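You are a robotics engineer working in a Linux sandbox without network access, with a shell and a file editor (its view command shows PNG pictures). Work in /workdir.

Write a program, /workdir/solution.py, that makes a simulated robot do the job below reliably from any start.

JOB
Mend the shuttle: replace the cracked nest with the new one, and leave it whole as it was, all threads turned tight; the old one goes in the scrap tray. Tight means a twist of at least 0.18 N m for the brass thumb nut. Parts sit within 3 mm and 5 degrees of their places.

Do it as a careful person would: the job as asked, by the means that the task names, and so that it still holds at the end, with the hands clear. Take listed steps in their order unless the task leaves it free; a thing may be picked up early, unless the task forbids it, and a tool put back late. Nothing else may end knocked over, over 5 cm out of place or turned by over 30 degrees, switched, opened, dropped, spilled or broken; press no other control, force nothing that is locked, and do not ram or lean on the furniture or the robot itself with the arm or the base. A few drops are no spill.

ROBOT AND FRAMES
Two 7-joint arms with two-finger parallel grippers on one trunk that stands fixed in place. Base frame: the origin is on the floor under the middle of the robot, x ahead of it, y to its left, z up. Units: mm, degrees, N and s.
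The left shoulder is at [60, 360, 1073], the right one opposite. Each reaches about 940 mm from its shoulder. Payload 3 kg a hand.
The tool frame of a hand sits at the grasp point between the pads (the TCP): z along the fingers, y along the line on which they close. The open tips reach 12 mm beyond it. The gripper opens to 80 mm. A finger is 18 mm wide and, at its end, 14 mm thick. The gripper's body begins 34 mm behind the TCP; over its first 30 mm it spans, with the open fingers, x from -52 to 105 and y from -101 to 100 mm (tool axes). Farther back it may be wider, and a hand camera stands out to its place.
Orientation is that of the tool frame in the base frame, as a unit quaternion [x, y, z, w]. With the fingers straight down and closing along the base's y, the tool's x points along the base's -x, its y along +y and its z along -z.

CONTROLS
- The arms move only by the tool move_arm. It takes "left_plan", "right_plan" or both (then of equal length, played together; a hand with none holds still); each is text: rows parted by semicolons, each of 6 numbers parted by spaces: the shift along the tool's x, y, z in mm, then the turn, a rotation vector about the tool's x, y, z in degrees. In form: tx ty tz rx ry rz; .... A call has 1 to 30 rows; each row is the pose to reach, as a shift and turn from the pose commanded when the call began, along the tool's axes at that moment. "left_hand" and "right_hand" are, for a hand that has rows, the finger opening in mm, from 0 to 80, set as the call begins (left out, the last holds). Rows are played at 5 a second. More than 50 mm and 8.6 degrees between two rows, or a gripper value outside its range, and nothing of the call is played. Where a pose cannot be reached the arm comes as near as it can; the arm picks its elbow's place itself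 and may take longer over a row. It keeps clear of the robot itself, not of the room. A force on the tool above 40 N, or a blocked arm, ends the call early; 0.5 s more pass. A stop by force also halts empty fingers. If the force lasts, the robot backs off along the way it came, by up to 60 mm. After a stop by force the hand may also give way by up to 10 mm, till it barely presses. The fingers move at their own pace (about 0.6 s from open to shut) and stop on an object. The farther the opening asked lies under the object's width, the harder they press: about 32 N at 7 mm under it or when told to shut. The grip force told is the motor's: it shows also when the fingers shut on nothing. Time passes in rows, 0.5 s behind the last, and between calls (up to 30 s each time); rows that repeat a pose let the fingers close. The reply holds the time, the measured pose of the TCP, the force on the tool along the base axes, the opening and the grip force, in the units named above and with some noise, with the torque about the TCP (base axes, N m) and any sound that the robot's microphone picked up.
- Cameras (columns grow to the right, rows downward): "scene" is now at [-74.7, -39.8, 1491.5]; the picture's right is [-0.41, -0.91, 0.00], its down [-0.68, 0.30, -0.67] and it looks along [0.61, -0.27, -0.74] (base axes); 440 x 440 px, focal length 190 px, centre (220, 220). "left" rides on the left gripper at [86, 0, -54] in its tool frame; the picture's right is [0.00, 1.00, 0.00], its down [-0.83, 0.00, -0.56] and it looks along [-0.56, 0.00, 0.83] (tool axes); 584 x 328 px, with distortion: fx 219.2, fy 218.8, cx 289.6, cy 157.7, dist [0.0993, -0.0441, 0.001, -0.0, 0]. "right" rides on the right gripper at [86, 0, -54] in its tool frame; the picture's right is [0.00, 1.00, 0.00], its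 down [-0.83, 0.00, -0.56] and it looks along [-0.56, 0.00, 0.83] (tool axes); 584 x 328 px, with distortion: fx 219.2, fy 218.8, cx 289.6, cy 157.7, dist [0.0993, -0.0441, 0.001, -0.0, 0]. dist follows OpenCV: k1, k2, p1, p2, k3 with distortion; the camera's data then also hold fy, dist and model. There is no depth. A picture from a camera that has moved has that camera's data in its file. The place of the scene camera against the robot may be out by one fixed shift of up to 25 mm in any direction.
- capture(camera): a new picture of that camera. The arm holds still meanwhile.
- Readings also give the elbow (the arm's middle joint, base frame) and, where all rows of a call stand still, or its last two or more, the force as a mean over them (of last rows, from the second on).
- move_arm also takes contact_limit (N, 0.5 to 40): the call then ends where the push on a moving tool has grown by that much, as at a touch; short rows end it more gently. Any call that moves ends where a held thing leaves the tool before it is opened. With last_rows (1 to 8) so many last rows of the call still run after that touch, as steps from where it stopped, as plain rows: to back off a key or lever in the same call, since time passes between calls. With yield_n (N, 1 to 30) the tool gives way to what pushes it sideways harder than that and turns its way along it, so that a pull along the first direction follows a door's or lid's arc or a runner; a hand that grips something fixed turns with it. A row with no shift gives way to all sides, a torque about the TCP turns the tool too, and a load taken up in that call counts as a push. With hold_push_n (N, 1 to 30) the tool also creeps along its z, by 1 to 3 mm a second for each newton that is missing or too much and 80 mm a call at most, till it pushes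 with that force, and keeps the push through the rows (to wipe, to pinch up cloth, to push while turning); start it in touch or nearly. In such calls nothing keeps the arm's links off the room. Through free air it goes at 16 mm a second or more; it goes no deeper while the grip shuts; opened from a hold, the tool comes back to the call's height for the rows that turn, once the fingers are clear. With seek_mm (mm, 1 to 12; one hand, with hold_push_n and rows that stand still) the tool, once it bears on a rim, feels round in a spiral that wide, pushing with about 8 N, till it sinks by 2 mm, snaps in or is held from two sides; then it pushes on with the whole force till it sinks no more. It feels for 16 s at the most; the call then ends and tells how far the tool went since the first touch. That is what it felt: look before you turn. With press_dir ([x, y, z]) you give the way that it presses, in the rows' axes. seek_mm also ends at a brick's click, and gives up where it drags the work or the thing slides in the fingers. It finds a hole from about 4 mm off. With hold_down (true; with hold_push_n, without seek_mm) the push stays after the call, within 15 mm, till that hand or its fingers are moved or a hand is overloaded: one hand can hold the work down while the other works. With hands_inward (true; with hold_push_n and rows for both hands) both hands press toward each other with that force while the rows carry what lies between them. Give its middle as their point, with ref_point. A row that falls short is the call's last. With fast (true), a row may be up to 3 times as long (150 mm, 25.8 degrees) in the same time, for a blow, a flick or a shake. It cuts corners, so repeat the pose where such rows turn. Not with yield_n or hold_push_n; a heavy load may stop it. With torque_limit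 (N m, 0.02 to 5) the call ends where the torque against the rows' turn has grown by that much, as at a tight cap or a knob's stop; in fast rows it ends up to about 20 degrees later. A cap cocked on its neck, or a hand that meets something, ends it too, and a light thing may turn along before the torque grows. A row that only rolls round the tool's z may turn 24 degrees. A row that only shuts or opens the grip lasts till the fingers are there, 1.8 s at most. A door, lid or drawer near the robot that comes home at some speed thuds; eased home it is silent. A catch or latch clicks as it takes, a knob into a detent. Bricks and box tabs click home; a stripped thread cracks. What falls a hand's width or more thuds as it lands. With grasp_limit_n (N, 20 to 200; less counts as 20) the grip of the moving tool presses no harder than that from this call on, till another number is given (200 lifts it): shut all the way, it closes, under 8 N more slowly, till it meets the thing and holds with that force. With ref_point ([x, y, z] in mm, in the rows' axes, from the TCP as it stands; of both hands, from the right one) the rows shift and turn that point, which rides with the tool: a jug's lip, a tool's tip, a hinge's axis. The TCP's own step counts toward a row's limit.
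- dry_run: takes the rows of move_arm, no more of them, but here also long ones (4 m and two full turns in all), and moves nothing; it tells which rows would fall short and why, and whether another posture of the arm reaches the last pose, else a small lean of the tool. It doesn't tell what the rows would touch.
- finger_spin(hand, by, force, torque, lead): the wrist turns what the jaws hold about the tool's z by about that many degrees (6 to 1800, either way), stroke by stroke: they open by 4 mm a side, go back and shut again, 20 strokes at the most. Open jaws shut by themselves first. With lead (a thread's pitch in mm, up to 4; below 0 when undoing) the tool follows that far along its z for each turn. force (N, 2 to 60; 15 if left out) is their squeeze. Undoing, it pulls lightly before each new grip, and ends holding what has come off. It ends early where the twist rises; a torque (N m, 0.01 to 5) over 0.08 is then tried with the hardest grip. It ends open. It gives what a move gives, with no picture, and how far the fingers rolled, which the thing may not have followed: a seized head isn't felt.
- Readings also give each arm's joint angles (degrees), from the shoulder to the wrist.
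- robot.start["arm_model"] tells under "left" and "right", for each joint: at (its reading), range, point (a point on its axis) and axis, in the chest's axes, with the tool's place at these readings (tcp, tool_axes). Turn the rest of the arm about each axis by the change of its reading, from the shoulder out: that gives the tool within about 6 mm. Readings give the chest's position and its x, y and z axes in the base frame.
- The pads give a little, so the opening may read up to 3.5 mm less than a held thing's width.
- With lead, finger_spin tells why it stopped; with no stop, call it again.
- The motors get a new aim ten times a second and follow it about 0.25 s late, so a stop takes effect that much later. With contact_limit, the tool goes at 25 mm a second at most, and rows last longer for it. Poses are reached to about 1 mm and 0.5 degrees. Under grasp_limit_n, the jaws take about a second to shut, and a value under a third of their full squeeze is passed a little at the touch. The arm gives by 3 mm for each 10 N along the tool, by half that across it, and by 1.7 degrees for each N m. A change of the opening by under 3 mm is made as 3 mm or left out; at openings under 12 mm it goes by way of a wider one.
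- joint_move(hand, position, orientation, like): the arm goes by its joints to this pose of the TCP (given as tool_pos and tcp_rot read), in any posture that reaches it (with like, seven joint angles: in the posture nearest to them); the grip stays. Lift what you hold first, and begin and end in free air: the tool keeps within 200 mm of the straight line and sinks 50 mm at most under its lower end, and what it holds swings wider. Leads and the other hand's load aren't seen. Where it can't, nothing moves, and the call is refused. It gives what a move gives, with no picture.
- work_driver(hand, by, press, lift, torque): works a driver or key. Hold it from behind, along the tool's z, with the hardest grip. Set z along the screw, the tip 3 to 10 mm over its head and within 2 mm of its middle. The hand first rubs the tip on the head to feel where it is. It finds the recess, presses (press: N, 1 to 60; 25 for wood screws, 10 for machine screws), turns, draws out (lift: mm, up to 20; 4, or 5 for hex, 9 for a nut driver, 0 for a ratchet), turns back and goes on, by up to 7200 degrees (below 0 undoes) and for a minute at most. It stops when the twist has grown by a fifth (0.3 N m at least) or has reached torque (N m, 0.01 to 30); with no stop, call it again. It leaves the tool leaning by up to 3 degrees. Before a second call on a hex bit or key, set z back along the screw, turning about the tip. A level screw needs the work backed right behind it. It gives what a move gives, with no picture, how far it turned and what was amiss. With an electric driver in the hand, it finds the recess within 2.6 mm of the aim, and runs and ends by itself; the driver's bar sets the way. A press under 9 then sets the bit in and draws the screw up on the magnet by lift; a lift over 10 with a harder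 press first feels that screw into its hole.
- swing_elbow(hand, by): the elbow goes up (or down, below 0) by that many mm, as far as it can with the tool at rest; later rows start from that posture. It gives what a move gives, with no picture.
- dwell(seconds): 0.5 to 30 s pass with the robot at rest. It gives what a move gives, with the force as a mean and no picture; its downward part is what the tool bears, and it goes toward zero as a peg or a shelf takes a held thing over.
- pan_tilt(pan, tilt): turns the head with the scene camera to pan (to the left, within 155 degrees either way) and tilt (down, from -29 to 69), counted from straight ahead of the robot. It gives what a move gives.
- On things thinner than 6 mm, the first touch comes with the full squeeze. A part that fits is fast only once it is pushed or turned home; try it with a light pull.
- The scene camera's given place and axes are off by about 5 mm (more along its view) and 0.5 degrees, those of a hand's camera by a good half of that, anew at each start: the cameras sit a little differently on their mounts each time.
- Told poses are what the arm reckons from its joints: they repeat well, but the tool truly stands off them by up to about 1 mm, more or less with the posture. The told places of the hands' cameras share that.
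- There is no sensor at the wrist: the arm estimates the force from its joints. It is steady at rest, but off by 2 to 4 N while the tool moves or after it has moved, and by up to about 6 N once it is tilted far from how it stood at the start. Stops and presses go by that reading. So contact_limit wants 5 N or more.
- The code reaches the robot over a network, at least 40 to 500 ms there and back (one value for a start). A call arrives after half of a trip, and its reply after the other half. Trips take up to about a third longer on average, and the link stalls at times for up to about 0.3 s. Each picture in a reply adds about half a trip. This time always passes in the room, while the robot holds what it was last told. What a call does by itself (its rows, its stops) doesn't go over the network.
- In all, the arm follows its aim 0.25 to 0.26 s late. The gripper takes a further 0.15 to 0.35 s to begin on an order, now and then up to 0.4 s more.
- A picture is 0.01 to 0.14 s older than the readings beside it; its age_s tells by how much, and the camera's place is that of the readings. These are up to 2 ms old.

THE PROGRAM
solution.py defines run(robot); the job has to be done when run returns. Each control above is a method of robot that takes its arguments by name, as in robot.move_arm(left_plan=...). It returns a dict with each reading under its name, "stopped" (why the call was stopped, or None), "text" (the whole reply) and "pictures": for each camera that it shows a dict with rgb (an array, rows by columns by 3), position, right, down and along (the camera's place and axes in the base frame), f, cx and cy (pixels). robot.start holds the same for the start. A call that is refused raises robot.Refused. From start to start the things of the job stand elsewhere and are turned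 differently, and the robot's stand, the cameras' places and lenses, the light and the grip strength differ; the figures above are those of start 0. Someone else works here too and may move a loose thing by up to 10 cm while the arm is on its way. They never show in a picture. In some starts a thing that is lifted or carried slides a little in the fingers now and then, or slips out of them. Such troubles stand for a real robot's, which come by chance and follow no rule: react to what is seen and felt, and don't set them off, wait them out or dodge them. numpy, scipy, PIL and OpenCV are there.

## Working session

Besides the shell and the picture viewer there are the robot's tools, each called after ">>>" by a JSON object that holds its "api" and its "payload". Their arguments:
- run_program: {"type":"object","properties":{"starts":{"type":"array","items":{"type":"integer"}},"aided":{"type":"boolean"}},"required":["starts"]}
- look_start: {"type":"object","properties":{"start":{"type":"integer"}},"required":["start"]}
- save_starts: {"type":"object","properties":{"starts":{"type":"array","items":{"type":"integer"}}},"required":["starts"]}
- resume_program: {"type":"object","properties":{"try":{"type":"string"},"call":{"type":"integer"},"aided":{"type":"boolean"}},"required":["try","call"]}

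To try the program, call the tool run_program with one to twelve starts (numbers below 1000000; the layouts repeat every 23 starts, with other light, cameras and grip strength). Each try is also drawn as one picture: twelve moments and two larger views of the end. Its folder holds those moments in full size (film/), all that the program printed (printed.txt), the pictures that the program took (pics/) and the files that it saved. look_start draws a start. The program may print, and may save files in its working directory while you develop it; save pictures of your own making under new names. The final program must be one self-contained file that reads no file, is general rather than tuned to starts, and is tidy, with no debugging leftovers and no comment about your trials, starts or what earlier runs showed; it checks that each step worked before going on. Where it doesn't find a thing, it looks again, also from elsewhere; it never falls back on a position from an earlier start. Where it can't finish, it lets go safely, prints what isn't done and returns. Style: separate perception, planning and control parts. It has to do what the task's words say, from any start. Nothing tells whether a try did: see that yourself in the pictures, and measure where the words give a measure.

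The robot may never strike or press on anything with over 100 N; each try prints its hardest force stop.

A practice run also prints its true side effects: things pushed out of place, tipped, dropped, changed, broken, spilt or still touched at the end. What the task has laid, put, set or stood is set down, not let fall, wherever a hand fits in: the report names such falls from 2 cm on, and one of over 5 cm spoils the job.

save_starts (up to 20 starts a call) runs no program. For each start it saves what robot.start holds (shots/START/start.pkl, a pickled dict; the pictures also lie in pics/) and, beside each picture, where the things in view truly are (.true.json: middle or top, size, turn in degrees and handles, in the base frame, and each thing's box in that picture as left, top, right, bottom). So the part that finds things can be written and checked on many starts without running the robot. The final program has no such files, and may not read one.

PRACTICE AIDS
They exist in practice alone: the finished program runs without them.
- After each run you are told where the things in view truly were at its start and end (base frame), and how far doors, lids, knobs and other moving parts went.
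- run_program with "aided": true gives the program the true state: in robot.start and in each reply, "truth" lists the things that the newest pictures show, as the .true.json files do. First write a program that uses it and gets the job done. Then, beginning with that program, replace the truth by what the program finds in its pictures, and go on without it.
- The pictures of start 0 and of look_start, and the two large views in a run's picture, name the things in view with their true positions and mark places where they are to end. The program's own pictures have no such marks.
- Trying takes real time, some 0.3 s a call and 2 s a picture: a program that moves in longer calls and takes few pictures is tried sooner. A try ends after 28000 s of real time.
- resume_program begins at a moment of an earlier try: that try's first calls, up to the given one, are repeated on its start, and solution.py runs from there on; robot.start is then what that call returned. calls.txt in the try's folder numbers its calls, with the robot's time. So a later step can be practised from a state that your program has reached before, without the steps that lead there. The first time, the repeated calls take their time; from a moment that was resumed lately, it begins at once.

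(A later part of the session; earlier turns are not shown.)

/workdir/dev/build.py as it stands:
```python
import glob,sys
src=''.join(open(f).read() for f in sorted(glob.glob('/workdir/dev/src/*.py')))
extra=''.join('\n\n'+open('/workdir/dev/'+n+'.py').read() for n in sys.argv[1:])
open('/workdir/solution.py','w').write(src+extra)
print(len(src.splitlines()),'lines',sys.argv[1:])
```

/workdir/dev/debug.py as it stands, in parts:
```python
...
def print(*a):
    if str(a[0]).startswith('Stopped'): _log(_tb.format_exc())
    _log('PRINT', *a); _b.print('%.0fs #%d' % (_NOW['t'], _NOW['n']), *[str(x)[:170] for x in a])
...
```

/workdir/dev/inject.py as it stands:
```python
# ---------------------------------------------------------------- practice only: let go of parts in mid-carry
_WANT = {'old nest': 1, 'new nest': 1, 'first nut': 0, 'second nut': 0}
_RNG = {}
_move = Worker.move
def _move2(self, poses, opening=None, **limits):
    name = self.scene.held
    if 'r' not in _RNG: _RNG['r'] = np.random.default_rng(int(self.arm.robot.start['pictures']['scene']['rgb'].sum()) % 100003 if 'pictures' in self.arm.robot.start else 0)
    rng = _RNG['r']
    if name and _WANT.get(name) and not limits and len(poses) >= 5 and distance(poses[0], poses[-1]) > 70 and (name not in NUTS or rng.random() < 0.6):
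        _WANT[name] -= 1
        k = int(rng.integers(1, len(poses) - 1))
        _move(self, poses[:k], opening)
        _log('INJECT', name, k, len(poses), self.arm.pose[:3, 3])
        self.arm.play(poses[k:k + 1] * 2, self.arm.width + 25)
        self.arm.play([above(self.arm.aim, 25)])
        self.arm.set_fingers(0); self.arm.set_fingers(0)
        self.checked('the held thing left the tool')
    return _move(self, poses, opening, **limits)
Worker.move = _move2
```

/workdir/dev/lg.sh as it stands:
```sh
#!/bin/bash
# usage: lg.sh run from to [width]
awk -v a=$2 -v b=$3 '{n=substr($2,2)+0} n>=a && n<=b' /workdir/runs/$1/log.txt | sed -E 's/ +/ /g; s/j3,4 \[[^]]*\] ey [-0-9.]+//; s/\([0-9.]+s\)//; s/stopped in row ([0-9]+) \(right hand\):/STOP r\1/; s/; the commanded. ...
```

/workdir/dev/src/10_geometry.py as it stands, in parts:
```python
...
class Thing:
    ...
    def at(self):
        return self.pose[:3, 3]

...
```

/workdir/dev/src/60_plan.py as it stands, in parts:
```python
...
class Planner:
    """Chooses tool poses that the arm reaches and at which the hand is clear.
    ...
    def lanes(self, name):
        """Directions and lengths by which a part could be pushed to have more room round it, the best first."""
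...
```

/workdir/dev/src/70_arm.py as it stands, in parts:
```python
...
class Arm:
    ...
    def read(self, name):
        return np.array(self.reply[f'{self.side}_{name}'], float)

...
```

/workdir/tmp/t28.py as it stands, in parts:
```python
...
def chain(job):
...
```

```bash
cd /workdir; export OMP_NUM_THREADS=1 OPENBLAS_NUM_THREADS=1; timeout 560 python tmp/t28.py nut
```

```text
 0 first nut r0 [ 723. -251.  744.] h-31: OK(0)  0s
 0 first nut r1 [ 687. -282.  726.] h145: T>T(-20,49) U>U(-20,49) OK(0)  3s
 0 first nut r2 [ 667. -278.  733.] h-98: U>U(-20,49) OK(0)  0s
 0 first nut r3 [ 576. -244.  734.] h156: U>U(0,-33) OK(0)  0s
 1 first nut r0 [ 762. -255.  767.] h-145: OK(0)  0s
 1 first nut r1 [ 693. -262.  725.] h-28: T>T(-20,49) U>U(-20,49) OK(0)  3s
 1 first nut r2 [ 800. -350.  733.] h124: T>T(0,0) U>U(-20,50) OK(0)  1s
 1 first nut r3 [ 668. -351.  734.] h-94: U>U(0,42) OK(0)  0s
 3 first nut r0 [ 778. -387.  731.] h179: OK(0)  0s
 3 first nut r1 [ 748. -441.  726.] h-168: T>T(-30,39) U>U(-20,49) OK(0)  5s
 3 first nut r2 [ 746. -444.  733.] h89: U>U(-20,48) OK(0)  0s
 3 first nut r3 [ 731. -445.  734.] h76: U>T(0,34) U>U(-20,49) OK(0)  0s
 4 first nut r0 [ 607. -267.  732.] h56: OK(0)  0s
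 4 first nut r1 [ 682. -348.  726.] h172: T>T(-20,50) U>U(-20,50) OK(0)  3s
 4 first nut r2 [ 695. -340.  734.] h6: T>T(0,0) U>U(-20,48) OK(0)  1s
 4 first nut r3 [ 702. -338.  734.] h113: U>U(0,-33) OK(0)  0s
 6 first nut r0 [ 762. -437.  732.] h-14: OK(0)  0s
 6 first nut r1 [ 784. -398.  726.] h173: T>T(-30,39) U>U(-20,50) OK(0)  4s
 6 first nut r2 [ 760. -451.  734.] h-119: U>U(-20,48) OK(0)  0s
 6 first nut r3 [ 767. -422.  734.] h-20: U>U(0,42) OK(0)  0s
 9 first nut r0 [ 619. -254.  732.] h179: OK(0)  0s
 9 first nut r1 [ 685. -341.  726.] h-109: T>T(-20,49) U>U(-20,50) OK(0)  3s
 9 first nut r2 [ 682. -254.  733.] h-143: U>U(-20,50) OK(0)  0s
 9 first nut r3 [ 696. -336.  734.] h67: U>U(9,-25) OK(0)  0s
10 first nut r0 [ 698. -220.  731.] h69: OK(0)  0s
10 first nut r1 [ 704. -291.  725.] h-6: T>T(-20,49) U>U(-20,50) OK(0)  5s
10 first nut r2 [ 642. -231.  733.] h-160: U>U(-20,49) OK(0)  0s
10 first nut r3 [ 673. -326.  734.] h-100: OK(47)  0s
11 first nut r0 [ 685. -280.  732.] h-109: OK(0)  0s
11 first nut r1 [ 701. -273.  726.] h-121: T>T(-20,49) U>U(-20,50) OK(0)  3s
11 first nut r2 [ 663. -269.  734.] h-50: U>U(-20,50) OK(0)  0s
11 first nut r3 [ 680. -311.  734.] h137: U>U(0,-34) OK(0)  0s
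12 first nut r0 [ 695. -308.  732.] h130: OK(0)  0s
12 first nut r1 [ 685. -280.  726.] h-149: T>T(-20,48) U>U(-20,49) OK(0)  3s
12 first nut r2 [ 661. -263.  733.] h48: U>U(-20,50) OK(0)  0s
12 first nut r3 [ 637. -280.  734.] h118: U>U(0,-34) OK(0)  0s
15 first nut r0 [ 633. -308.  732.] h70: OK(0)  0s
15 first nut r1 [ 700. -302.  726.] h-127: T>T(-20,49) U>U(-20,50) OK(0)  3s
15 first nut r2 [ 668. -281.  734.] h83: T>T(0,0) U>U(-20,49) OK(0)  1s
15 first nut r3 [ 655. -272.  735.] h-163: U>U(0,43) OK(0)  0s
17 first nut r0 [ 610. -288.  732.] h-48: OK(0)  0s
17 first nut r1 [ 655. -237.  726.] h-41: T>T(-20,48) U>U(-20,50) OK(0)  3s
17 first nut r2 [ 652. -209.  734.] h120: STUCK  5s
17 first nut r3 [ 702. -269.  735.] h-93: OK(47)  0s
19 first nut r0 [ 779. -360.  732.] h-47: OK(0)  0s
19 first nut r1 [ 838. -270.  726.] h86: A>A(0,0) T>T(-30,39) U>U(-20,51) OK(0)  9s
19 first nut r2 [ 791. -347.  734.] h53: T>T(0,-1) U>U(-20,49) OK(0)  1s
19 first nut r3 [ 760. -313.  746.] h-69: push84 U>U(0,42) OK(0)  4s
```

```bash
cd /workdir; export OMP_NUM_THREADS=1 OPENBLAS_NUM_THREADS=1; python - <<'E'
exec(open('/workdir/tmp/t28.py').read().split("if __name__=='__main__':\n    what")[0])
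_push=Planner.push
def push(self,name):
    print({k:v.at.round() for k,v in self.scene.parts.items()}); print(self.lanes(name)[:12]); return _push(self,name)
Planner.push=push
print(chain((17,'first nut',2,1702)))
E
```

```text
{'old nest': array([678., -37., 736.]), 'tray': array([678., -37., 720.]), 'new nest': array([ 770., -247.,  744.]), 'first nut': array([ 652., -209.,  734.]), 'second nut': array([ 638., -187.,  732.])}
[(np.float64(270.04785088140915), 30), (np.float64(300.04785088140915), 30), (np.float64(330.04785088140915), 30), (np.float64(240.04785088140915), 40), (np.float64(270.04785088140915), 40), (np.float64(300.04785088140915), 40), (np.float64(210.04785088140915), 50), (np.float64(240.04785088140915), 50), (np.float64(270.04785088140915), 50), (np.float64(300.04785088140915), 50), (np.float64(360.04785088140915), 30), (np.float64(210.04785088140915), 60)]
17 first nut r2 [ 652. -209.  734.] h120: STUCK  4s
```

```bash
cd /workdir; sed -i "s/'first nut': 0, 'second nut': 0/'first nut': 1, 'second nut': 1/" dev/inject.py; python dev/build.py debug inject
```

```text
1960 lines ['debug', 'inject']
```

>>> {"api": "run_program", "payload": {"starts": [23,17,4,15,12,9,1,3], "aided": true}}

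```text
start 23: the program ran to its end; ended at 1066 s after 554 calls; force stops 0; side effects: none; picture: runs/028_start23/film.png
truly, at the start (base frame, mm): new nest middle [642.0, -404.0, 732.0], turned 47.0 degrees; brass thumb nut middle [770.0, -207.0, 765.0], turned -90.0 degrees; brass thumb nut middle [770.0, -283.0, 765.0], turned -90.0 degrees; cracked nest middle [770.0, -245.0, 744.0], turned -90.0 degrees; scrap tray top [716.0, 1.0, 724.0], turned -91.0 degrees; power lever middle [772.0, 257.0, 811.0], turned to -22.0 degrees (shut -22.0, open 22.0); white plug middle [651.0, 142.0, 726.0], turned -180.0 degrees; white plug middle [605.0, 142.0, 726.0], turned 180.0 degrees; scrap tray middle [716.0, 1.0, 740.0], turned -91.0 degrees; white test lead middle [628.0, 259.0, 722.0]; green test lead middle [791.0, 106.0, 722.0]; green plug middle [908.0, 129.0, 726.0], turned -90.0 degrees
truly, at the end (base frame, mm): new nest middle [770.0, -245.0, 744.0], turned 90.0 degrees; brass thumb nut middle [770.0, -207.0, 765.0], turned -171.0 degrees; brass thumb nut middle [770.0, -283.0, 765.0], turned 154.0 degrees; cracked nest middle [716.0, 1.0, 736.0], turned -1.0 degrees; scrap tray top [716.0, 1.0, 724.0], turned -91.0 degrees; scrap tray middle [716.0, 1.0, 740.0], turned -91.0 degrees; white test lead middle [628.0, 259.0, 722.0]; white plug middle [605.0, 142.0, 726.0], turned 180.0 degrees; power lever middle [772.0, 257.0, 811.0], turned to -22.0 degrees (shut -22.0, open 22.0); white plug middle [651.0, 142.0, 726.0], turned -180.0 degrees; green test lead middle [791.0, 106.0, 722.0]; leaflet middle [1034.0, -202.0, 853.0], turned -72.0 degrees
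truly, parts that move: power lever turns from -22 (shut) to 22 (open) degrees: -22 at the start, -22 to -22 on the way, -22 at the end
205s #101 Trouble: the second nut slipped out of the fingers
222s #113 Trouble: stopped in row 1 (right hand): the force on the tool changed by as much as was asked; the commanded pose now lies on the row's line, as far along as the tool got
279s #150 Trouble: the old nest slipped out of the fingers
346s #190 Trouble: the new nest slipped out of the fingers
369s #203 Trouble: the new nest slipped out of the fingers
510s #267 Trouble: the new nest slipped out of the fingers
549s #283 Trouble: the new nest slipped out of the fingers
696s #360 Trouble: the first nut slipped out of the fingers
859s #449 Trouble: the second nut slipped out of the fingers
1066s #554 The shuttle is mended.

start 17: the program ran to its end; ended at 675 s after 332 calls; force stops 0; side effects: none; picture: runs/028_start17/film.png
truly, at the start (base frame, mm): new nest middle [900.0, -343.0, 732.0], turned -128.0 degrees; brass thumb nut middle [770.0, -207.0, 765.0], turned -90.0 degrees; brass thumb nut middle [770.0, -283.0, 765.0], turned -90.0 degrees; cracked nest middle [770.0, -245.0, 744.0], turned -90.0 degrees; scrap tray top [678.0, -37.0, 724.0], turned -69.0 degrees; power lever middle [772.0, 257.0, 811.0], turned to -22.0 degrees (shut -22.0, open 22.0); white plug middle [651.0, 142.0, 726.0], turned -180.0 degrees; white plug middle [605.0, 142.0, 726.0], turned 180.0 degrees; green test lead middle [791.0, 106.0, 722.0]; scrap tray middle [678.0, -37.0, 740.0], turned -69.0 degrees; white test lead middle [628.0, 259.0, 722.0]; green plug middle [908.0, 129.0, 726.0], turned -90.0 degrees; green plug middle [908.0, 83.0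, 726.0], turned -90.0 degrees
truly, at the end (base frame, mm): new nest middle [770.0, -245.0, 744.0], turned -90.0 degrees; brass thumb nut middle [770.0, -207.0, 765.0], turned 134.0 degrees; brass thumb nut middle [770.0, -283.0, 765.0], turned 51.0 degrees; cracked nest middle [693.0, -43.0, 736.0], turned -153.0 degrees; scrap tray top [678.0, -37.0, 724.0], turned -69.0 degrees; scrap tray middle [678.0, -37.0, 740.0], turned -69.0 degrees; white test lead middle [628.0, 259.0, 722.0]; white plug middle [605.0, 142.0, 726.0], turned 180.0 degrees; power lever middle [772.0, 257.0, 811.0], turned to -22.0 degrees (shut -22.0, open 22.0); white plug middle [651.0, 142.0, 726.0], turned -180.0 degrees; green test lead middle [791.0, 106.0, 722.0]
truly, parts that move: power lever turns from -22 (shut) to 22 (open) degrees: -22 at the start, -22 to -22 on the way, -22 at the end
124s #59 Trouble: the first nut slipped out of the fingers
254s #123 Trouble: the old nest slipped out of the fingers
285s #141 Trouble: the new nest slipped out of the fingers
535s #266 Trouble: the second nut slipped out of the fingers
674s #332 The shuttle is mended.

start 4: the program ran to its end; ended at 815 s after 404 calls; force stops 0; side effects: none; picture: runs/028_start4/film.png
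truly, at the start (base frame, mm): new nest middle [864.0, -220.0, 732.0], turned -114.0 degrees; brass thumb nut middle [770.0, -257.0, 765.0], turned -90.0 degrees; brass thumb nut middle [770.0, -333.0, 765.0], turned -90.0 degrees; cracked nest middle [770.0, -295.0, 744.0], turned -90.0 degrees; scrap tray top [672.0, -58.0, 724.0], turned -81.0 degrees; white plug middle [605.0, 92.0, 726.0], turned 180.0 degrees; white plug middle [651.0, 92.0, 726.0], turned -180.0 degrees; white test lead middle [628.0, 209.0, 722.0]; scrap tray middle [672.0, -58.0, 740.0], turned -81.0 degrees
truly, at the end (base frame, mm): new nest middle [770.0, -295.0, 744.0], turned -90.0 degrees; brass thumb nut middle [770.0, -257.0, 765.0], turned 37.0 degrees; brass thumb nut middle [770.0, -333.0, 765.0], turned -9.0 degrees; cracked nest middle [675.0, -58.0, 736.0], turned -171.0 degrees; scrap tray top [672.0, -58.0, 724.0], turned -81.0 degrees; scrap tray middle [672.0, -58.0, 740.0], turned -81.0 degrees; white test lead middle [628.0, 209.0, 722.0]; white plug middle [651.0, 92.0, 726.0], turned -180.0 degrees; white plug middle [605.0, 92.0, 726.0], turned 180.0 degrees; power lever middle [772.0, 207.0, 811.0], turned to -22.0 degrees (shut -22.0, open 22.0); green test lead middle [791.0, 56.0, 722.0]; green plug middle [908.0, 33.0, 726.0], turned -90.0 degrees
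truly, parts that move: power lever turns from -22 (shut) to 22 (open) degrees: -22 at the start, -22 to -22 on the way, -22 at the end
108s #53 Trouble: the first nut slipped out of the fingers
250s #122 Trouble: the old nest slipped out of the fingers
358s #177 Trouble: the new nest slipped out of the fingers
456s #226 Trouble: the first nut has moved
497s #249 Trouble: the first nut slipped out of the fingers
815s #404 The shuttle is mended.

start 15: the program ran to its end; ended at 668 s after 349 calls; force stops 0; side effects: none; picture: runs/028_start15/film.png
truly, at the start (base frame, mm): new nest middle [878.0, -218.0, 732.0], turned 40.0 degrees; brass thumb nut middle [770.0, -207.0, 765.0], turned -90.0 degrees; brass thumb nut middle [770.0, -283.0, 765.0], turned -90.0 degrees; cracked nest middle [770.0, -245.0, 744.0], turned -90.0 degrees; scrap tray top [732.0, -29.0, 724.0], turned -52.0 degrees; white plug middle [605.0, 142.0, 726.0], turned 180.0 degrees; white plug middle [651.0, 142.0, 726.0], turned -180.0 degrees; white test lead middle [628.0, 259.0, 722.0]; scrap tray middle [732.0, -29.0, 740.0], turned -52.0 degrees; power lever middle [772.0, 257.0, 811.0], turned to -22.0 degrees (shut -22.0, open 22.0); green test lead middle [791.0, 106.0, 722.0]
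truly, at the end (base frame, mm): new nest middle [770.0, -245.0, 744.0], turned 90.0 degrees; brass thumb nut middle [770.0, -207.0, 765.0], turned 125.0 degrees; brass thumb nut middle [770.0, -283.0, 765.0], turned 115.0 degrees; cracked nest middle [731.0, -30.0, 744.0], turned 38.0 degrees; scrap tray top [732.0, -29.0, 724.0], turned -52.0 degrees; scrap tray middle [732.0, -29.0, 740.0], turned -52.0 degrees; white test lead middle [628.0, 259.0, 722.0]; white plug middle [605.0, 142.0, 726.0], turned 180.0 degrees; power lever middle [772.0, 257.0, 811.0], turned to -22.0 degrees (shut -22.0, open 22.0); white plug middle [651.0, 142.0, 726.0], turned -180.0 degrees; green test lead middle [791.0, 106.0, 722.0]
truly, parts that move: power lever turns from -22 (shut) to 22 (open) degrees: -22 at the start, -22 to -22 on the way, -22 at the end
111s #58 Trouble: the first nut slipped out of the fingers
212s #109 Trouble: the second nut slipped out of the fingers
251s #132 Trouble: the old nest slipped out of the fingers
321s #171 Trouble: the new nest slipped out of the fingers
668s #349 The shuttle is mended.

start 12: the program ran to its end; ended at 789 s after 358 calls; force stops 0; side effects: none; picture: runs/028_start12/film.png
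truly, at the start (base frame, mm): new nest middle [684.0, -404.0, 732.0], turned 154.0 degrees; brass thumb nut middle [770.0, -207.0, 765.0], turned -90.0 degrees; brass thumb nut middle [770.0, -283.0, 765.0], turned -90.0 degrees; cracked nest middle [770.0, -245.0, 744.0], turned -90.0 degrees; scrap tray top [845.0, -47.0, 724.0], turned -101.0 degrees; white plug middle [605.0, 142.0, 726.0], turned 180.0 degrees; white plug middle [651.0, 142.0, 726.0], turned -180.0 degrees; power lever middle [772.0, 257.0, 811.0], turned to -22.0 degrees (shut -22.0, open 22.0); green test lead middle [791.0, 106.0, 722.0]; white test lead middle [628.0, 259.0, 722.0]; scrap tray middle [845.0, -47.0, 740.0], turned -101.0 degrees; green plug middle [908.0, 83.0, 726.0], turned -90.0 degrees; green plug middle [908.0, 129.0, 726.0], turned -90.0 degrees
truly, at the end (base frame, mm): new nest middle [770.0, -245.0, 744.0], turned -90.0 degrees; brass thumb nut middle [770.0, -207.0, 765.0], turned 48.0 degrees; brass thumb nut middle [770.0, -283.0, 765.0], turned 68.0 degrees; cracked nest middle [831.0, -45.0, 736.0], turned -11.0 degrees; scrap tray top [845.0, -47.0, 724.0], turned -101.0 degrees; white test lead middle [628.0, 259.0, 722.0]; scrap tray middle [845.0, -47.0, 740.0], turned -101.0 degrees; white plug middle [605.0, 142.0, 726.0], turned 180.0 degrees; power lever middle [772.0, 257.0, 811.0], turned to -22.0 degrees (shut -22.0, open 22.0); white plug middle [651.0, 142.0, 726.0], turned -180.0 degrees; green test lead middle [791.0, 106.0, 722.0]
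truly, parts that move: power lever turns from -22 (shut) to 22 (open) degrees: -22 at the start, -22 to -22 on the way, -22 at the end
123s #58 Trouble: the first nut slipped out of the fingers
230s #106 Trouble: the second nut slipped out of the fingers
297s #139 Trouble: the old nest slipped out of the fingers
456s #195 Trouble: the new nest slipped out of the fingers
789s #358 The shuttle is mended.

start 9: the program ran to its end; ended at 781 s after 365 calls; force stops 0; side effects: none; picture: runs/028_start9/film.png
truly, at the start (base frame, mm): new nest middle [694.0, -470.0, 732.0], turned 29.0 degrees; brass thumb nut middle [770.0, -207.0, 765.0], turned -90.0 degrees; brass thumb nut middle [770.0, -283.0, 765.0], turned -90.0 degrees; cracked nest middle [770.0, -245.0, 744.0], turned -90.0 degrees; scrap tray top [703.0, -32.0, 724.0], turned -70.0 degrees; white plug middle [605.0, 142.0, 726.0], turned 180.0 degrees; white plug middle [651.0, 142.0, 726.0], turned -180.0 degrees; scrap tray middle [703.0, -32.0, 740.0], turned -70.0 degrees; white test lead middle [628.0, 259.0, 722.0]; power lever middle [772.0, 257.0, 811.0], turned to -22.0 degrees (shut -22.0, open 22.0); green test lead middle [791.0, 106.0, 722.0]
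truly, at the end (base frame, mm): new nest middle [770.0, -245.0, 744.0], turned 89.0 degrees; brass thumb nut middle [770.0, -207.0, 765.0], turned 22.0 degrees; brass thumb nut middle [770.0, -283.0, 765.0], turned -169.0 degrees; cracked nest middle [705.0, -31.0, 736.0], turned 20.0 degrees; scrap tray top [703.0, -32.0, 724.0], turned -70.0 degrees; scrap tray middle [703.0, -32.0, 740.0], turned -70.0 degrees; white test lead middle [628.0, 259.0, 722.0]; white plug middle [605.0, 142.0, 726.0], turned 180.0 degrees; power lever middle [772.0, 257.0, 811.0], turned to -22.0 degrees (shut -22.0, open 22.0); white plug middle [651.0, 142.0, 726.0], turned -180.0 degrees; green test lead middle [791.0, 106.0, 722.0]; leaflet middle [1022.0, -214.0, 853.0], turned -79.0 degrees
truly, parts that move: power lever turns from -22 (shut) to 22 (open) degrees: -22 at the start, -22 to -22 on the way, -22 at the end
121s #57 Trouble: the first nut slipped out of the fingers
269s #127 Trouble: the old nest slipped out of the fingers
388s #186 Trouble: the new nest slipped out of the fingers
781s #365 The shuttle is mended.

start 1: the program ran to its end; ended at 746 s after 373 calls; force stops 0; side effects: none; picture: runs/028_start1/film.png
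truly, at the start (base frame, mm): new nest middle [824.0, -380.0, 732.0], turned 61.0 degrees; brass thumb nut middle [770.0, -207.0, 765.0], turned -90.0 degrees; brass thumb nut middle [770.0, -283.0, 765.0], turned -90.0 degrees; cracked nest middle [770.0, -245.0, 744.0], turned -90.0 degrees; scrap tray top [695.0, -41.0, 724.0], turned -89.0 degrees; white plug middle [605.0, 142.0, 726.0], turned 180.0 degrees; white plug middle [651.0, 142.0, 726.0], turned -180.0 degrees; scrap tray middle [695.0, -41.0, 740.0], turned -89.0 degrees; white test lead middle [628.0, 259.0, 722.0]; power lever middle [772.0, 257.0, 811.0], turned to -22.0 degrees (shut -22.0, open 22.0); green test lead middle [791.0, 106.0, 722.0]
truly, at the end (base frame, mm): new nest middle [770.0, -245.0, 744.0], turned 90.0 degrees; brass thumb nut middle [770.0, -207.0, 765.0], turned -174.0 degrees; brass thumb nut middle [770.0, -283.0, 765.0], turned 20.0 degrees; cracked nest middle [693.0, -41.0, 736.0], turned 166.0 degrees; scrap tray top [695.0, -41.0, 724.0], turned -89.0 degrees; scrap tray middle [695.0, -41.0, 740.0], turned -89.0 degrees; white test lead middle [628.0, 259.0, 722.0]; white plug middle [605.0, 142.0, 726.0], turned 180.0 degrees; power lever middle [772.0, 257.0, 811.0], turned to -22.0 degrees (shut -22.0, open 22.0); white plug middle [651.0, 142.0, 726.0], turned -180.0 degrees; green test lead middle [791.0, 106.0, 722.0]
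truly, parts that move: power lever turns from -22 (shut) to 22 (open) degrees: -22 at the start, -22 to -22 on the way, -22 at the end
115s #58 Trouble: the first nut slipped out of the fingers
214s #105 Trouble: the second nut slipped out of the fingers
256s #128 Trouble: the old nest slipped out of the fingers
305s #152 Trouble: there is no room to grasp the second nut
372s #185 Trouble: the new nest slipped out of the fingers
746s #373 The shuttle is mended.

start 3: the program ran to its end; ended at 668 s after 353 calls; force stops 0; side effects: none; picture: runs/028_start3/film.png
truly, at the start (base frame, mm): new nest middle [650.0, -316.0, 732.0], turned 109.0 degrees; brass thumb nut middle [770.0, -257.0, 765.0], turned -90.0 degrees; brass thumb nut middle [770.0, -333.0, 765.0], turned -90.0 degrees; cracked nest middle [770.0, -295.0, 744.0], turned -90.0 degrees; scrap tray top [715.0, -65.0, 724.0], turned -85.0 degrees; white plug middle [605.0, 92.0, 726.0], turned 180.0 degrees; white plug middle [651.0, 92.0, 726.0], turned -180.0 degrees; scrap tray middle [715.0, -65.0, 740.0], turned -85.0 degrees; white test lead middle [628.0, 209.0, 722.0]; power lever middle [772.0, 207.0, 811.0], turned to -22.0 degrees (shut -22.0, open 22.0); green test lead middle [791.0, 56.0, 722.0]; green plug middle [908.0, 33.0, 726.0], turned -90.0 degrees; green plug middle [908.0, 79.0, 726.0], turned -90.0 degrees
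truly, at the end (base frame, mm): new nest middle [770.0, -295.0, 744.0], turned -90.0 degrees; brass thumb nut middle [770.0, -257.0, 765.0], turned 104.0 degrees; brass thumb nut middle [770.0, -333.0, 765.0], turned 20.0 degrees; cracked nest middle [716.0, -63.0, 736.0], turned 4.0 degrees; scrap tray top [715.0, -65.0, 724.0], turned -85.0 degrees; scrap tray middle [715.0, -65.0, 740.0], turned -85.0 degrees; white test lead middle [628.0, 209.0, 722.0]; white plug middle [651.0, 92.0, 726.0], turned -180.0 degrees; white plug middle [605.0, 92.0, 726.0], turned 180.0 degrees; power lever middle [772.0, 207.0, 811.0], turned to -22.0 degrees (shut -22.0, open 22.0); green test lead middle [791.0, 56.0, 722.0]; green plug middle [908.0, 33.0, 726.0], turned -90.0 degrees; leaflet middle [1043.0, -235.0, 853.0], turned -109.0 degrees
truly, parts that move: power lever turns from -22 (shut) to 22 (open) degrees: -22 at the start, -22 to -22 on the way, -22 at the end
209s #106 Trouble: the second nut slipped out of the fingers
250s #129 Trouble: the old nest slipped out of the fingers
277s #147 Trouble: the new nest slipped out of the fingers
668s #353 The shuttle is mended.
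```

```bash
cd /workdir; dev/lg.sh 028_start23 184 300 170 | grep -v "joint\|anywhere\|observe\|grasp None" | awk '/ m[0-9]/{keep=$0; if($0 ~ /STOP|hand=0/) print; next} {print}' | head -90
```

```text
 337.9 #184 . in_hand 0.93 [-0.1 -0.1 3.5] axis [ 0.2 -0.1 -57.3] 
 341.0 #186 INJECT new nest 5 18 [ 642.7 -402.9 796.2]
 344.9 #189 m1 hand=0.0 -> [ 641.5 -403.7 820.6] [90.2 0.3 -0. ] w 0.0 g 32.1 F [-0.4, 1.3, 0.2] Tz -0.08  
 345.7 #190 m1 hand=0.0 -> [ 641.5 -403.7 820.6] [90.2 0.3 -0. ] w 0.0 g 32.1 F [-0.4, 1.3, 0.2] Tz -0.09  
 345.7 #190 PRINT Trouble: the new nest slipped out of the fingers
 345.7 #190 BACK_OFF
 347.0 #191 HUNT new nest
 350.3 #193 FIT new nest
 350.3 #193 PICK_UP new nest
 350.3 #193 . grasp new nest [ 642.6 -402.8 734.9] [-89.1 -0. -0. ] off [0. 0. 3.] op 57 
 354.7 #195 . grasp new nest [ 642.3 -402.9 734.9] [-89.1 -0. -0. ] off [0. 0. 3.] op 57 
 361.0 #199 m2 hand=0.0 -> [ 642. -402.7 734.8] [-89.1 0.1 0.1] w 39.8 g 40.9 F [-0.3, 1.9, 1.8] Tz 0.05  
 363.9 #201 . in_hand 0.95 [-0.3 -0.1 3.5] axis [ 0.4 -0.1 -57.3] 
 368.7 #203 m20 -> [ 768.8 -245.4 806.1] [-74.5 0.1 0.2] w 0.0 g 31.8 F [-1.2, -0.1, 0.6] Tz 0.07  STOP r13 the held thing left the tool
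 368.7 #203 PRINT Trouble: the new nest slipped out of the fingers
 368.7 #203 BACK_OFF
 370.0 #204 HUNT new nest
 372.9 #206 EXAMINE new nest
 389.0 #212 . identify new nest [ 684.8 -244.1 731.9] h93.3 t180.0 
 389.0 #212 PARK first nut
 389.0 #212 PICK_UP first nut
 389.0 #212 . grasp first nut [ 652.1 -256.5 740.8] [ 0. -0. 0.] off [0. 0. 9.] op 44 
 393.8 #214 . grasp first nut [ 652. -256.1 740.8] [ 0. -0. 0.] off [0. 0. 9.] op 44 
 400.1 #218 m2 hand=0.0 -> [ 652.2 -255.7 740.4] [-0.1 -0.1 -0.2] w 26.4 g 41.7 F [-0.4, 2.3, 0.7] Tz 0.2  
 402.9 #220 . in_hand 0.93 [ 0.2 -0.1 8.7] axis [ -0.4 -0. -57.3] 
 402.9 #220 SET_ASIDE
 402.9 #220 SET_DOWN
 405.4 #222 . in_hand 0.93 [ 0.2 -0.1 8.7] axis [ -0.7 0. -57.3] 
 410.4 #224 m16 contact_limit=6 -> [ 638.4 -364.5 740.5] [-0. -0.6 -0.1] w 26.4 g 40.9 F [0.5, 1.0, 0.1] Tz -0.03  STOP r7 the force on the tool changed by as much as was
 410.4 #224 . touch_down 0.0 
 414.3 #227 PARK second nut
 414.3 #227 PICK_UP second nut
 414.3 #227 . grasp second nut [ 637.6 -167.1 734.8] [ 0. -0. -0.] off [0. 0. 3.] op 44 
 416.6 #229 . grasp second nut [ 637.9 -166.8 734.8] [ 0. -0. -0.] off [0. 0. 3.] op 44 
 422.8 #233 m2 hand=0.0 -> [ 637.8 -166.5 734.4] [ 0.3 -0.2 0.2] w 26.9 g 41.2 F [-0.1, 0.7, 1.3] Tz 0.16  
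 425.6 #235 . in_hand 0.93 [ 0.3 -0.1 2.8] axis [ -0.3 -0.1 -57.3] 
 425.6 #235 SET_ASIDE
 425.6 #235 SET_DOWN
 427.5 #237 . in_hand 0.93 [ 0.2 -0.2 2.9] axis [ -0.4 -0.2 -57.3] 
 432.5 #239 m16 contact_limit=6 -> [ 637.7 -130.2 734.5] [ 0.3 -0.2 0.2] w 26.9 g 40.7 F [-1.0, -0.4, 3.2] Tz 0.12  STOP r7 the force on the tool changed by as much as wa
 432.5 #239 . touch_down -0.1 
 436.6 #242 FIT new nest
 436.6 #242 PICK_UP new nest
 436.6 #242 . grasp new nest [ 685.9 -244.3 746.9] [-86.7 -0. -0. ] off [ 0. 0. 15.] op 57 
 450.9 #244 . grasp new nest [ 684.9 -244.5 746.9] [-86.8 -0. -0. ] off [ 0. 0. 15.] op 57 
 468.2 #248 m2 hand=0.0 -> [ 684.8 -244.9 746.8] [-87. -0. -0.2] w 39.6 g 41.0 F [0.0, 0.8, 0.5] Tz 0.09  
 471.0 #250 . in_hand 0.96 [ 0.5 -0.1 15.5] axis [-0.5 0. 57.3] 
 471.0 #250 SET_ASIDE
 471.0 #250 SET_DOWN
 473.0 #252 . in_hand 0.97 [ 0.5 -0.1 15.5] axis [-0.5 0. 57.3] 
 478.2 #254 m16 contact_limit=6 -> [ 638.7 -239. 747. ] [-87. -0. -0.2] w 39.6 g 40.8 F [-0.1, 1.0, 1.3] Tz 0.15  STOP r8 the force on the tool changed by as much as was 
 478.2 #254 . touch_down -0.8 
 482.3 #257 PICK_UP new nest
 482.3 #257 . grasp new nest [ 638.1 -250.1 740.9] [-86.8 40. 0. ] off [ 3.4 0. 14.6] op 57 
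 489.0 #259 . grasp new nest [ 639. -261.8 737.9] [-86.7 40. 0. ] off [14.5 -0. 20. ] op 57 
 499.7 #263 m2 hand=0.0 -> [ 639.2 -261.7 737.6] [-86.5 40.1 -0.2] w 39.8 g 41.0 F [-1.2, 0.2, -0.8] Tz -0.26  
 502.5 #265 . in_hand 0.94 [14.8 -0.2 20.3] axis [-36.9 0. 43.9] 
 502.5 #265 SET_ASIDE
 502.5 #265 SET_DOWN
 509.8 #267 m20 -> [ 641.6 -261.4 818.4] [28.8 -3.6 -0.1] w 29.8 g 0.1 F [1.8, 1.2, 0.5] Tz 0.07  STOP r20 the held thing left the tool
 509.8 #267 PRINT Trouble: the new nest slipped out of the fingers
 509.8 #267 BACK_OFF
 509.8 #267 HUNT new nest
 511.7 #269 EXAMINE new nest
 524.5 #275 . identify new nest [ 656.5 -252.6 731.9] h29.0 t180.0 
 524.5 #275 FIT new nest
 524.5 #275 PICK_UP new nest
 524.5 #275 . grasp new nest [ 656.5 -252.6 740.9] [ 29. -30. 0.] off [4.5 0. 7.8] op 57 
 536.7 #278 . grasp new nest [ 657.2 -252.4 740.9] [ 28.9 -30. 0. ] off [4.5 0. 7.8] op 57 
 546.8 #282 m2 hand=0.0 -> [ 657.8 -252.1 741.5] [ 29.1 -29.9 -0. ] w 39.6 g 40.6 F [-1.2, 0.7, -0.6] Tz 0.12  
 549.1 #283 m2 contact_limit=15 -> [ 657.3 -252.2 786.1] [ 29.1 -29.8 -0. ] w 6.5 g 0.0 F [-0.8, 1.2, -2.8] Tz -0.24  STOP r2 the held thing left the tool
 549.1 #283 PRINT Trouble: the new nest slipped out of the fingers
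 549.1 #283 BACK_OFF
 550.5 #284 HUNT new nest
 554.8 #288 EXAMINE new nest
 567.8 #294 . identify new nest [ 650.3 -248.6 731.9] h30.4 t180.0 
 567.8 #294 FIT new nest
 567.8 #294 PICK_UP new nest
 567.8 #294 . grasp new nest [ 650.3 -248.6 740.9] [ 30.4 -30. 0. ] off [4.5 0. 7.8] op 57 
 581.2 #297 . grasp new nest [ 651.3 -248.2 740.9] [ 30.4 -30. 0. ] off [4.5 0. 7.8] op 57 
```

```bash
cd /workdir; for r in runs/028_*; do echo "$r $(grep -c PUSH_FREE $r/log.txt) push, $(grep -c LAY_DOWN $r/log.txt) lay, $(grep -c SEEK $r/log.txt) seek; $(grep -h 'identify' $r/log.txt | sed -E 's/.*identify //; s/\([0-9.]+s\)//; s/ +/ /g' | tr '\n' ';')"; done; dev/lg.sh 028_start1 126 185 170 | grep -v "joint\|anywhere\|observe\|grasp None\| m[0-9]" | head -40
```

```text
runs/028_start1 1 push, 0 lay, 1 seek; second nut [ 698.9 -198.4 734.1] h-94.6 t54.0 ;old nest [ 714.5 -227.9 743.3] h81.7 t168.1 ;new nest [ 803.3 -337.4 743.1] h77.3 t12.9 ;
runs/028_start12 0 push, 0 lay, 0 seek; old nest [ 838.7 -235.1 738.2] h89.7 t159.2 ;
runs/028_start15 0 push, 0 lay, 0 seek; first nut [ 683.6 -270.1 733.9] h-119.8 t90.0 ;second nut [ 631.6 -161.2 726.2] h-132.0 t180.0 ;old nest [757.9 -91.7 780.2] h142.0 t90.2 ;
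runs/028_start17 0 push, 0 lay, 0 seek; 
runs/028_start23 0 push, 0 lay, 0 seek; old nest [734.7 -72.4 772.2] h162.8 t0.6 ;new nest [ 684.8 -244.1 731.9] h93.3 t180.0 ;new nest [ 656.5 -252.6 731.9] h29.0 t180.0 ;new nest [ 650.3 -248.6 731.9] h30.4 t180.0 ;second nut [ 701.9 -208.9 725.9] h120.0 t180.0 ;
runs/028_start3 0 push, 0 lay, 0 seek; second nut [ 679.9 -189.8 725.6] h98.0 t180.0 ;
runs/028_start4 0 push, 0 lay, 0 seek; first nut [ 685.8 -337.6 726.4] h120.0 t180.0 ;old nest [ 712.4 -233.8 744.7] h-175.6 t166.8 ;new nest [ 841.7 -312.9 741.2] h33.4 t9.2 ;first nut False ;first nut [ 663.1 -444.2 734.8] h-1.1 t54.0 ;
runs/028_start9 0 push, 0 lay, 1 seek; first nut [ 677. -286.8 735.4] h177.8 t52.3 ;old nest [ 744.2 -184.2 769.6] h84.1 t29.8 ;new nest [ 718.1 -366.3 740.5] h70.5 t8.8 ;
 255.5 #128 PRINT Trouble: the old nest slipped out of the fingers
 255.5 #128 BACK_OFF
 256.8 #129 HUNT old nest
 259.8 #131 EXAMINE old nest
 273.0 #137 . identify old nest [ 714.5 -227.9 743.3] h81.7 t168.1 
 273.0 #137 PARK first nut
 273.0 #137 PICK_UP first nut
 273.0 #137 . grasp first nut [ 669.2 -275.5 734.5] [ 0. -0. -0.] off [0. 0. 3.] op 44 
 280.6 #139 . grasp first nut [ 669.4 -275.6 734.5] [ 0. -0. -0.] off [0. 0. 3.] op 44 
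 291.7 #145 . in_hand 0.91 [-0.1 -0. 2.9] axis [ 0.5 0. -57.3] 
 291.7 #145 SET_ASIDE
 291.7 #145 SET_DOWN
 294.8 #147 . in_hand 0.91 [-0.3 -0. 3. ] axis [ -0. 0. -57.3] 
 301.1 #149 . touch_down 0.2 
 305.3 #152 PARK second nut
 305.3 #152 PICK_UP second nut
 305.3 #152 PUSH_FREE second nut
 305.3 #152 PRINT Trouble: there is no room to grasp the second nut
 305.3 #152 BACK_OFF
 315.1 #153 SCRAP old nest
 315.1 #153 PICK_UP old nest
 315.1 #153 . grasp old nest [ 714.2 -228.2 746.3] [81.4 -0. 11.8] off [0. 0.6 2.9] op 57 
 318.7 #155 . grasp old nest [ 714.5 -227.7 746.3] [81.3 -0. 11.8] off [0. 0.6 2.9] op 57 
 329.8 #161 . in_hand 0.95 [0.2 0. 3.1] axis [-2.2 -0.1 57.3] 
 329.8 #161 SET_DOWN
 336.1 #164 . in_hand 0.96 [0.3 0. 3.1] axis [-2.1 -0.1 57.3] 
 342.3 #166 . touch_down -0.2 
 346.4 #169 FIT new nest
 346.4 #169 PICK_UP new nest
 346.4 #169 . grasp new nest [ 823.8 -381.7 734.6] [60.6 -0. 0. ] off [0. 0. 3.] op 57 
 353.2 #173 . grasp new nest [ 823.9 -379.9 734.6] [60.9 -0. 0. ] off [0. 0. 3.] op 57 
 363.8 #179 . in_hand 0.89 [ 0.1 -0. 3.3] axis [ 0.1 -0. -57.3] 
 367.1 #181 INJECT new nest 2 10 [ 808.1 -341. 807.4]
 371.8 #185 PRINT Trouble: the new nest slipped out of the fingers
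 371.8 #185 BACK_OFF
```

```bash
cd /workdir && ls dev dev/src && wc -l dev/src/* && cat dev/build.py && cat dev/src/00_head* dev/src/10_geometry*
```

```text
dev:
build.py
cam.py
debug.py
ds.py
ed.py
ex
exp_torque.py
inject.py
kin.py
lg.sh
lib0.py
load.py
mont.py
ov.py
shot.py
slides.py
src

dev/src:
00_head.py
10_geometry.py
20_shapes.py
30_view.py
40_find.py
45_room.py
50_scene.py
60_plan.py
70_arm.py
80_job.py
    7 dev/src/00_head.py
  229 dev/src/10_geometry.py
   93 dev/src/20_shapes.py
  186 dev/src/30_view.py
  206 dev/src/40_find.py
   86 dev/src/45_room.py
  150 dev/src/50_scene.py
  389 dev/src/60_plan.py
   90 dev/src/70_arm.py
  524 dev/src/80_job.py
 1960 total
import glob,sys
src=''.join(open(f).read() for f in sorted(glob.glob('/workdir/dev/src/*.py')))
extra=''.join('\n\n'+open('/workdir/dev/'+n+'.py').read() for n in sys.argv[1:])
open('/workdir/solution.py','w').write(src+extra)
print(len(src.splitlines()),'lines',sys.argv[1:])
"""Mends the shuttle: takes off the thumb nuts, scraps the cracked nest, fits the new one and tightens the nuts.

The right arm does the work and sees with its hand camera. Perception fits known
shapes to edges and colours and keeps a map of the scene; planning chooses grasps,
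places and routes that are clear; control takes the steps and checks each of them.
"""

import collections
import contextlib
import functools
import itertools

import cv2
import numpy as np
from scipy import ndimage
from scipy.spatial import ConvexHull
from scipy.spatial.transform import Rotation


class Trouble(Exception):
    """A step did not work out."""


# =============================================================================
# Geometry (mm and degrees; poses of things are 4 x 4 matrices)
# =============================================================================

LOWEST_YAW = -135.0


def turn(axis, degrees):
    """The pose that turns about the x, y or z axis."""
    i, j = {'x': (1, 2), 'y': (2, 0), 'z': (0, 1)}[axis]
    c, s = np.cos(np.radians(degrees)), np.sin(np.radians(degrees))
    pose = np.eye(4)
    pose[[i, i, j, j], [i, j, i, j]] = c, -s, s, c
    return pose


def shift(x=0.0, y=0.0, z=0.0):
    pose = np.eye(4)
    pose[:3, 3] = x, y, z
    return pose


def nudge(change):
    """The pose of a shift (first three numbers) and a rotation vector (last three)."""
    pose = shift(*change[:3])
    pose[:3, :3] = cv2.Rodrigues(np.radians(np.asarray(change[3:6], float)))[0]
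    return pose


def inverse(pose):
    back = np.eye(4)
    back[:3, :3] = pose[:3, :3].T
    back[:3, 3] = -pose[:3, :3].T @ pose[:3, 3]
    return back


def carry(pose, points):
    return np.asarray(points, float) @ pose[:3, :3].T + pose[:3, 3]


def heading(vector):
    return np.degrees(np.arctan2(vector[1], vector[0]))


def tilt_of(pose):
    """The angle between a thing's own z axis and the vertical."""
    return np.degrees(np.arccos(np.clip(pose[2, 2], -1, 1)))


def ring(radius, z, x=0.0, y=0.0, count=24):
    a = np.linspace(0, 2 * np.pi, count + 1)
    return np.c_[x + radius * np.cos(a), y + radius * np.sin(a), np.full(count + 1, float(z))]


def oblong(xs, ys, z):
    return np.array([(xs[i], ys[j], z) for i, j in ((0, 0), (1, 0), (1, 1), (0, 1), (0, 0))], float)


def tool_pose(at, yaw=0.0, lean=0.0, roll=0.0):
    """The tool pointing down, turned about the vertical, then about its own y and x."""
    return shift(*at) @ turn('z', yaw) @ turn('y', 180 + lean) @ turn('x', roll)


def tool_angles(pose):
    """Yaw, lean and roll of a tool pose; the yaw counts through the range of the wrist without a jump."""
    yaw = (heading(-pose[:, 0]) - LOWEST_YAW) % 360 + LOWEST_YAW
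    return np.array([yaw, np.degrees(np.arcsin(pose[2, 0].clip(-1, 1))), heading(-pose[2, 2:0:-1])])


def angle_between(a, b):
    return np.degrees(np.arccos(np.clip((np.trace(a[:3, :3].T @ b[:3, :3]) - 1) / 2, -1, 1)))


def distance(a, b):
    return np.linalg.norm(a[:3, 3] - b[:3, 3])


def above(pose, height):
    return shift(z=height) @ pose


def spun(pose, degrees, axis):
    """The pose turned about the vertical through a point."""
    return shift(*axis) @ turn('z', degrees) @ shift(*-axis) @ pose


def squared(pose, direction):
    """The pose turned in place so that the nearest of its axes lies along a direction."""
    along = direction @ pose[:3, :3]
    nearest = np.abs(along).argmax()
    tip = Rotation.align_vectors([direction], [pose[:3, nearest] * np.sign(along[nearest])])[0]
    return frame(pose[:3, 3], tip.apply(pose[:3, :3].T))


def frame(at, axes):
    """The pose with its origin and its x, y and z axes as given."""
    pose = shift(*at)
    pose[:3, :3] = Rotation.from_matrix(np.transpose(axes)).as_matrix()
    return pose


def glide(start, end, step=45.0, swing=8.0):
    """Evenly spaced tool poses from the start (left out) to the end."""
    a, b = (np.r_[pose[:3, 3], tool_angles(pose)] for pose in (start, end))
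    count = int(np.ceil(max(np.linalg.norm(b[:3] - a[:3]) / step, np.abs(b - a)[3:].sum() / swing, 1)))
    return [tool_pose(c[:3], *c[3:]) for c in np.linspace(a, b, count + 1)[1:]]


class Solid:
    """A convex body, given by its corners."""

    def __init__(self, corners):
        self.corners = np.asarray(corners, float)
        self.planes = np.unique(ConvexHull(self.corners).equations.round(5), axis=0)

    @classmethod
    def box(cls, xs, ys, zs):
        return cls(list(itertools.product(xs, ys, zs)))

    @classmethod
    def drum(cls, radius, zs, x=0.0, y=0.0):
        return cls(np.vstack([ring(radius, z, x, y, 16)[:-1] for z in zs]))

    def surface(self, spacing):
        """Points all over the body's faces."""
        points = [self.corners]
        for a, b, c in self.corners[ConvexHull(self.corners).simplices]:
            count = int(np.linalg.norm([a - b, b - c, c - a], axis=1).max() / spacing) + 1
            points.append([a + ((b - a) * i + (c - a) * j) / count
                           for i in range(count + 1) for j in range(count + 1 - i)])
        points = np.vstack(points)
        kept = np.unique(np.round(points / spacing), axis=0, return_index=True)[1]
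        return np.vstack([self.corners, points[kept]])

    def gap(self, points):
        """Distance of the points from the body (a lower bound; below zero inside)."""
        return (points @ self.planes[:, :3].T + self.planes[:, 3]).max(-1)

    def hides(self, eye, points, skin):
        """Whether the body, less a thin skin, lies between the eye and each point."""
        near = self.planes[:, :3] @ eye + self.planes[:, 3] + skin
        slope = (points - eye) @ self.planes[:, :3].T
        cross = -near / np.where(np.abs(slope) < 1e-9, 1e-9, slope)
        enter = np.where(slope < -1e-9, cross, 0.0).max(1)
        leave = np.where(slope > -1e-9, cross, 1.0).min(1)
        return enter < np.minimum(leave, 1.0)


class Shape:
    """Convex bodies, and the lines on them that show as edges in a picture."""

    def __init__(self, solids, lines=(), spacing=4.0):
        self.solids = list(solids)
        self.corners = np.vstack([solid.corners for solid in self.solids])
        points, tangents = [np.zeros((0, 3))], [np.zeros((0, 3))]
        for line in lines:
            for a, b in zip(line[:-1], line[1:]):
                a, b = np.asarray(a, float), np.asarray(b, float)
                length = np.linalg.norm(b - a)
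                count = max(1, int(length / spacing))
                points.append(a + np.outer((np.arange(count) + 0.5) / count, b - a))
                tangents.append(np.tile((b - a) / length, (count, 1)))
        self.points, self.tangents = np.vstack(points), np.vstack(tangents)

    def surface(self):
        return np.vstack([solid.surface(np.clip(np.ptp(solid.corners, axis=0).min() / 4, 6, 18))
                          for solid in self.solids])

    def core(self):
        """Points that lie well inside the shape's outline from any side."""
        return np.vstack([0.75 * solid.surface(np.ptp(solid.corners, axis=0).max() / 12) + 0.25 * solid.corners.mean(0)
                          for solid in self.solids])


class Thing:
    """A shape at a pose."""

    def __init__(self, shape, pose):
        self.shape, self.pose = shape, pose

    @property
    def at(self):
        return self.pose[:3, 3]

    def moved(self, pose):
        return Thing(self.shape, pose @ self.pose)

    def gap(self, points):
        local = carry(inverse(self.pose), points)
        return np.min([solid.gap(local) for solid in self.shape.solids], axis=0)

    def hides(self, eye, points, skin=0.5):
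        back = inverse(self.pose)
        eye, points = carry(back, eye), carry(back, points)
        return np.any([solid.hides(eye, points, skin) for solid in self.shape.solids], axis=0)

    def grazed(self, eye, points):
        """Whether points of the thing lie far back on a face that the eye sees edge-on."""
        sight = eye - points
        return self.hides(eye, points + 12 * sight / np.linalg.norm(sight, axis=1, keepdims=True), skin=-0.7)

    def lowest(self):
        return carry(self.pose, self.shape.corners)[:, 2].min()

    def highest(self):
        return carry(self.pose, self.shape.corners)[:, 2].max()

    def settled(self):
        """The thing as it comes to rest, when let go, on the nearest of its sides."""
        level = Thing(self.shape, squared(self.pose, np.array([0.0, 0.0, 1.0])))
        return level.moved(shift(z=self.lowest() - level.lowest()))
```

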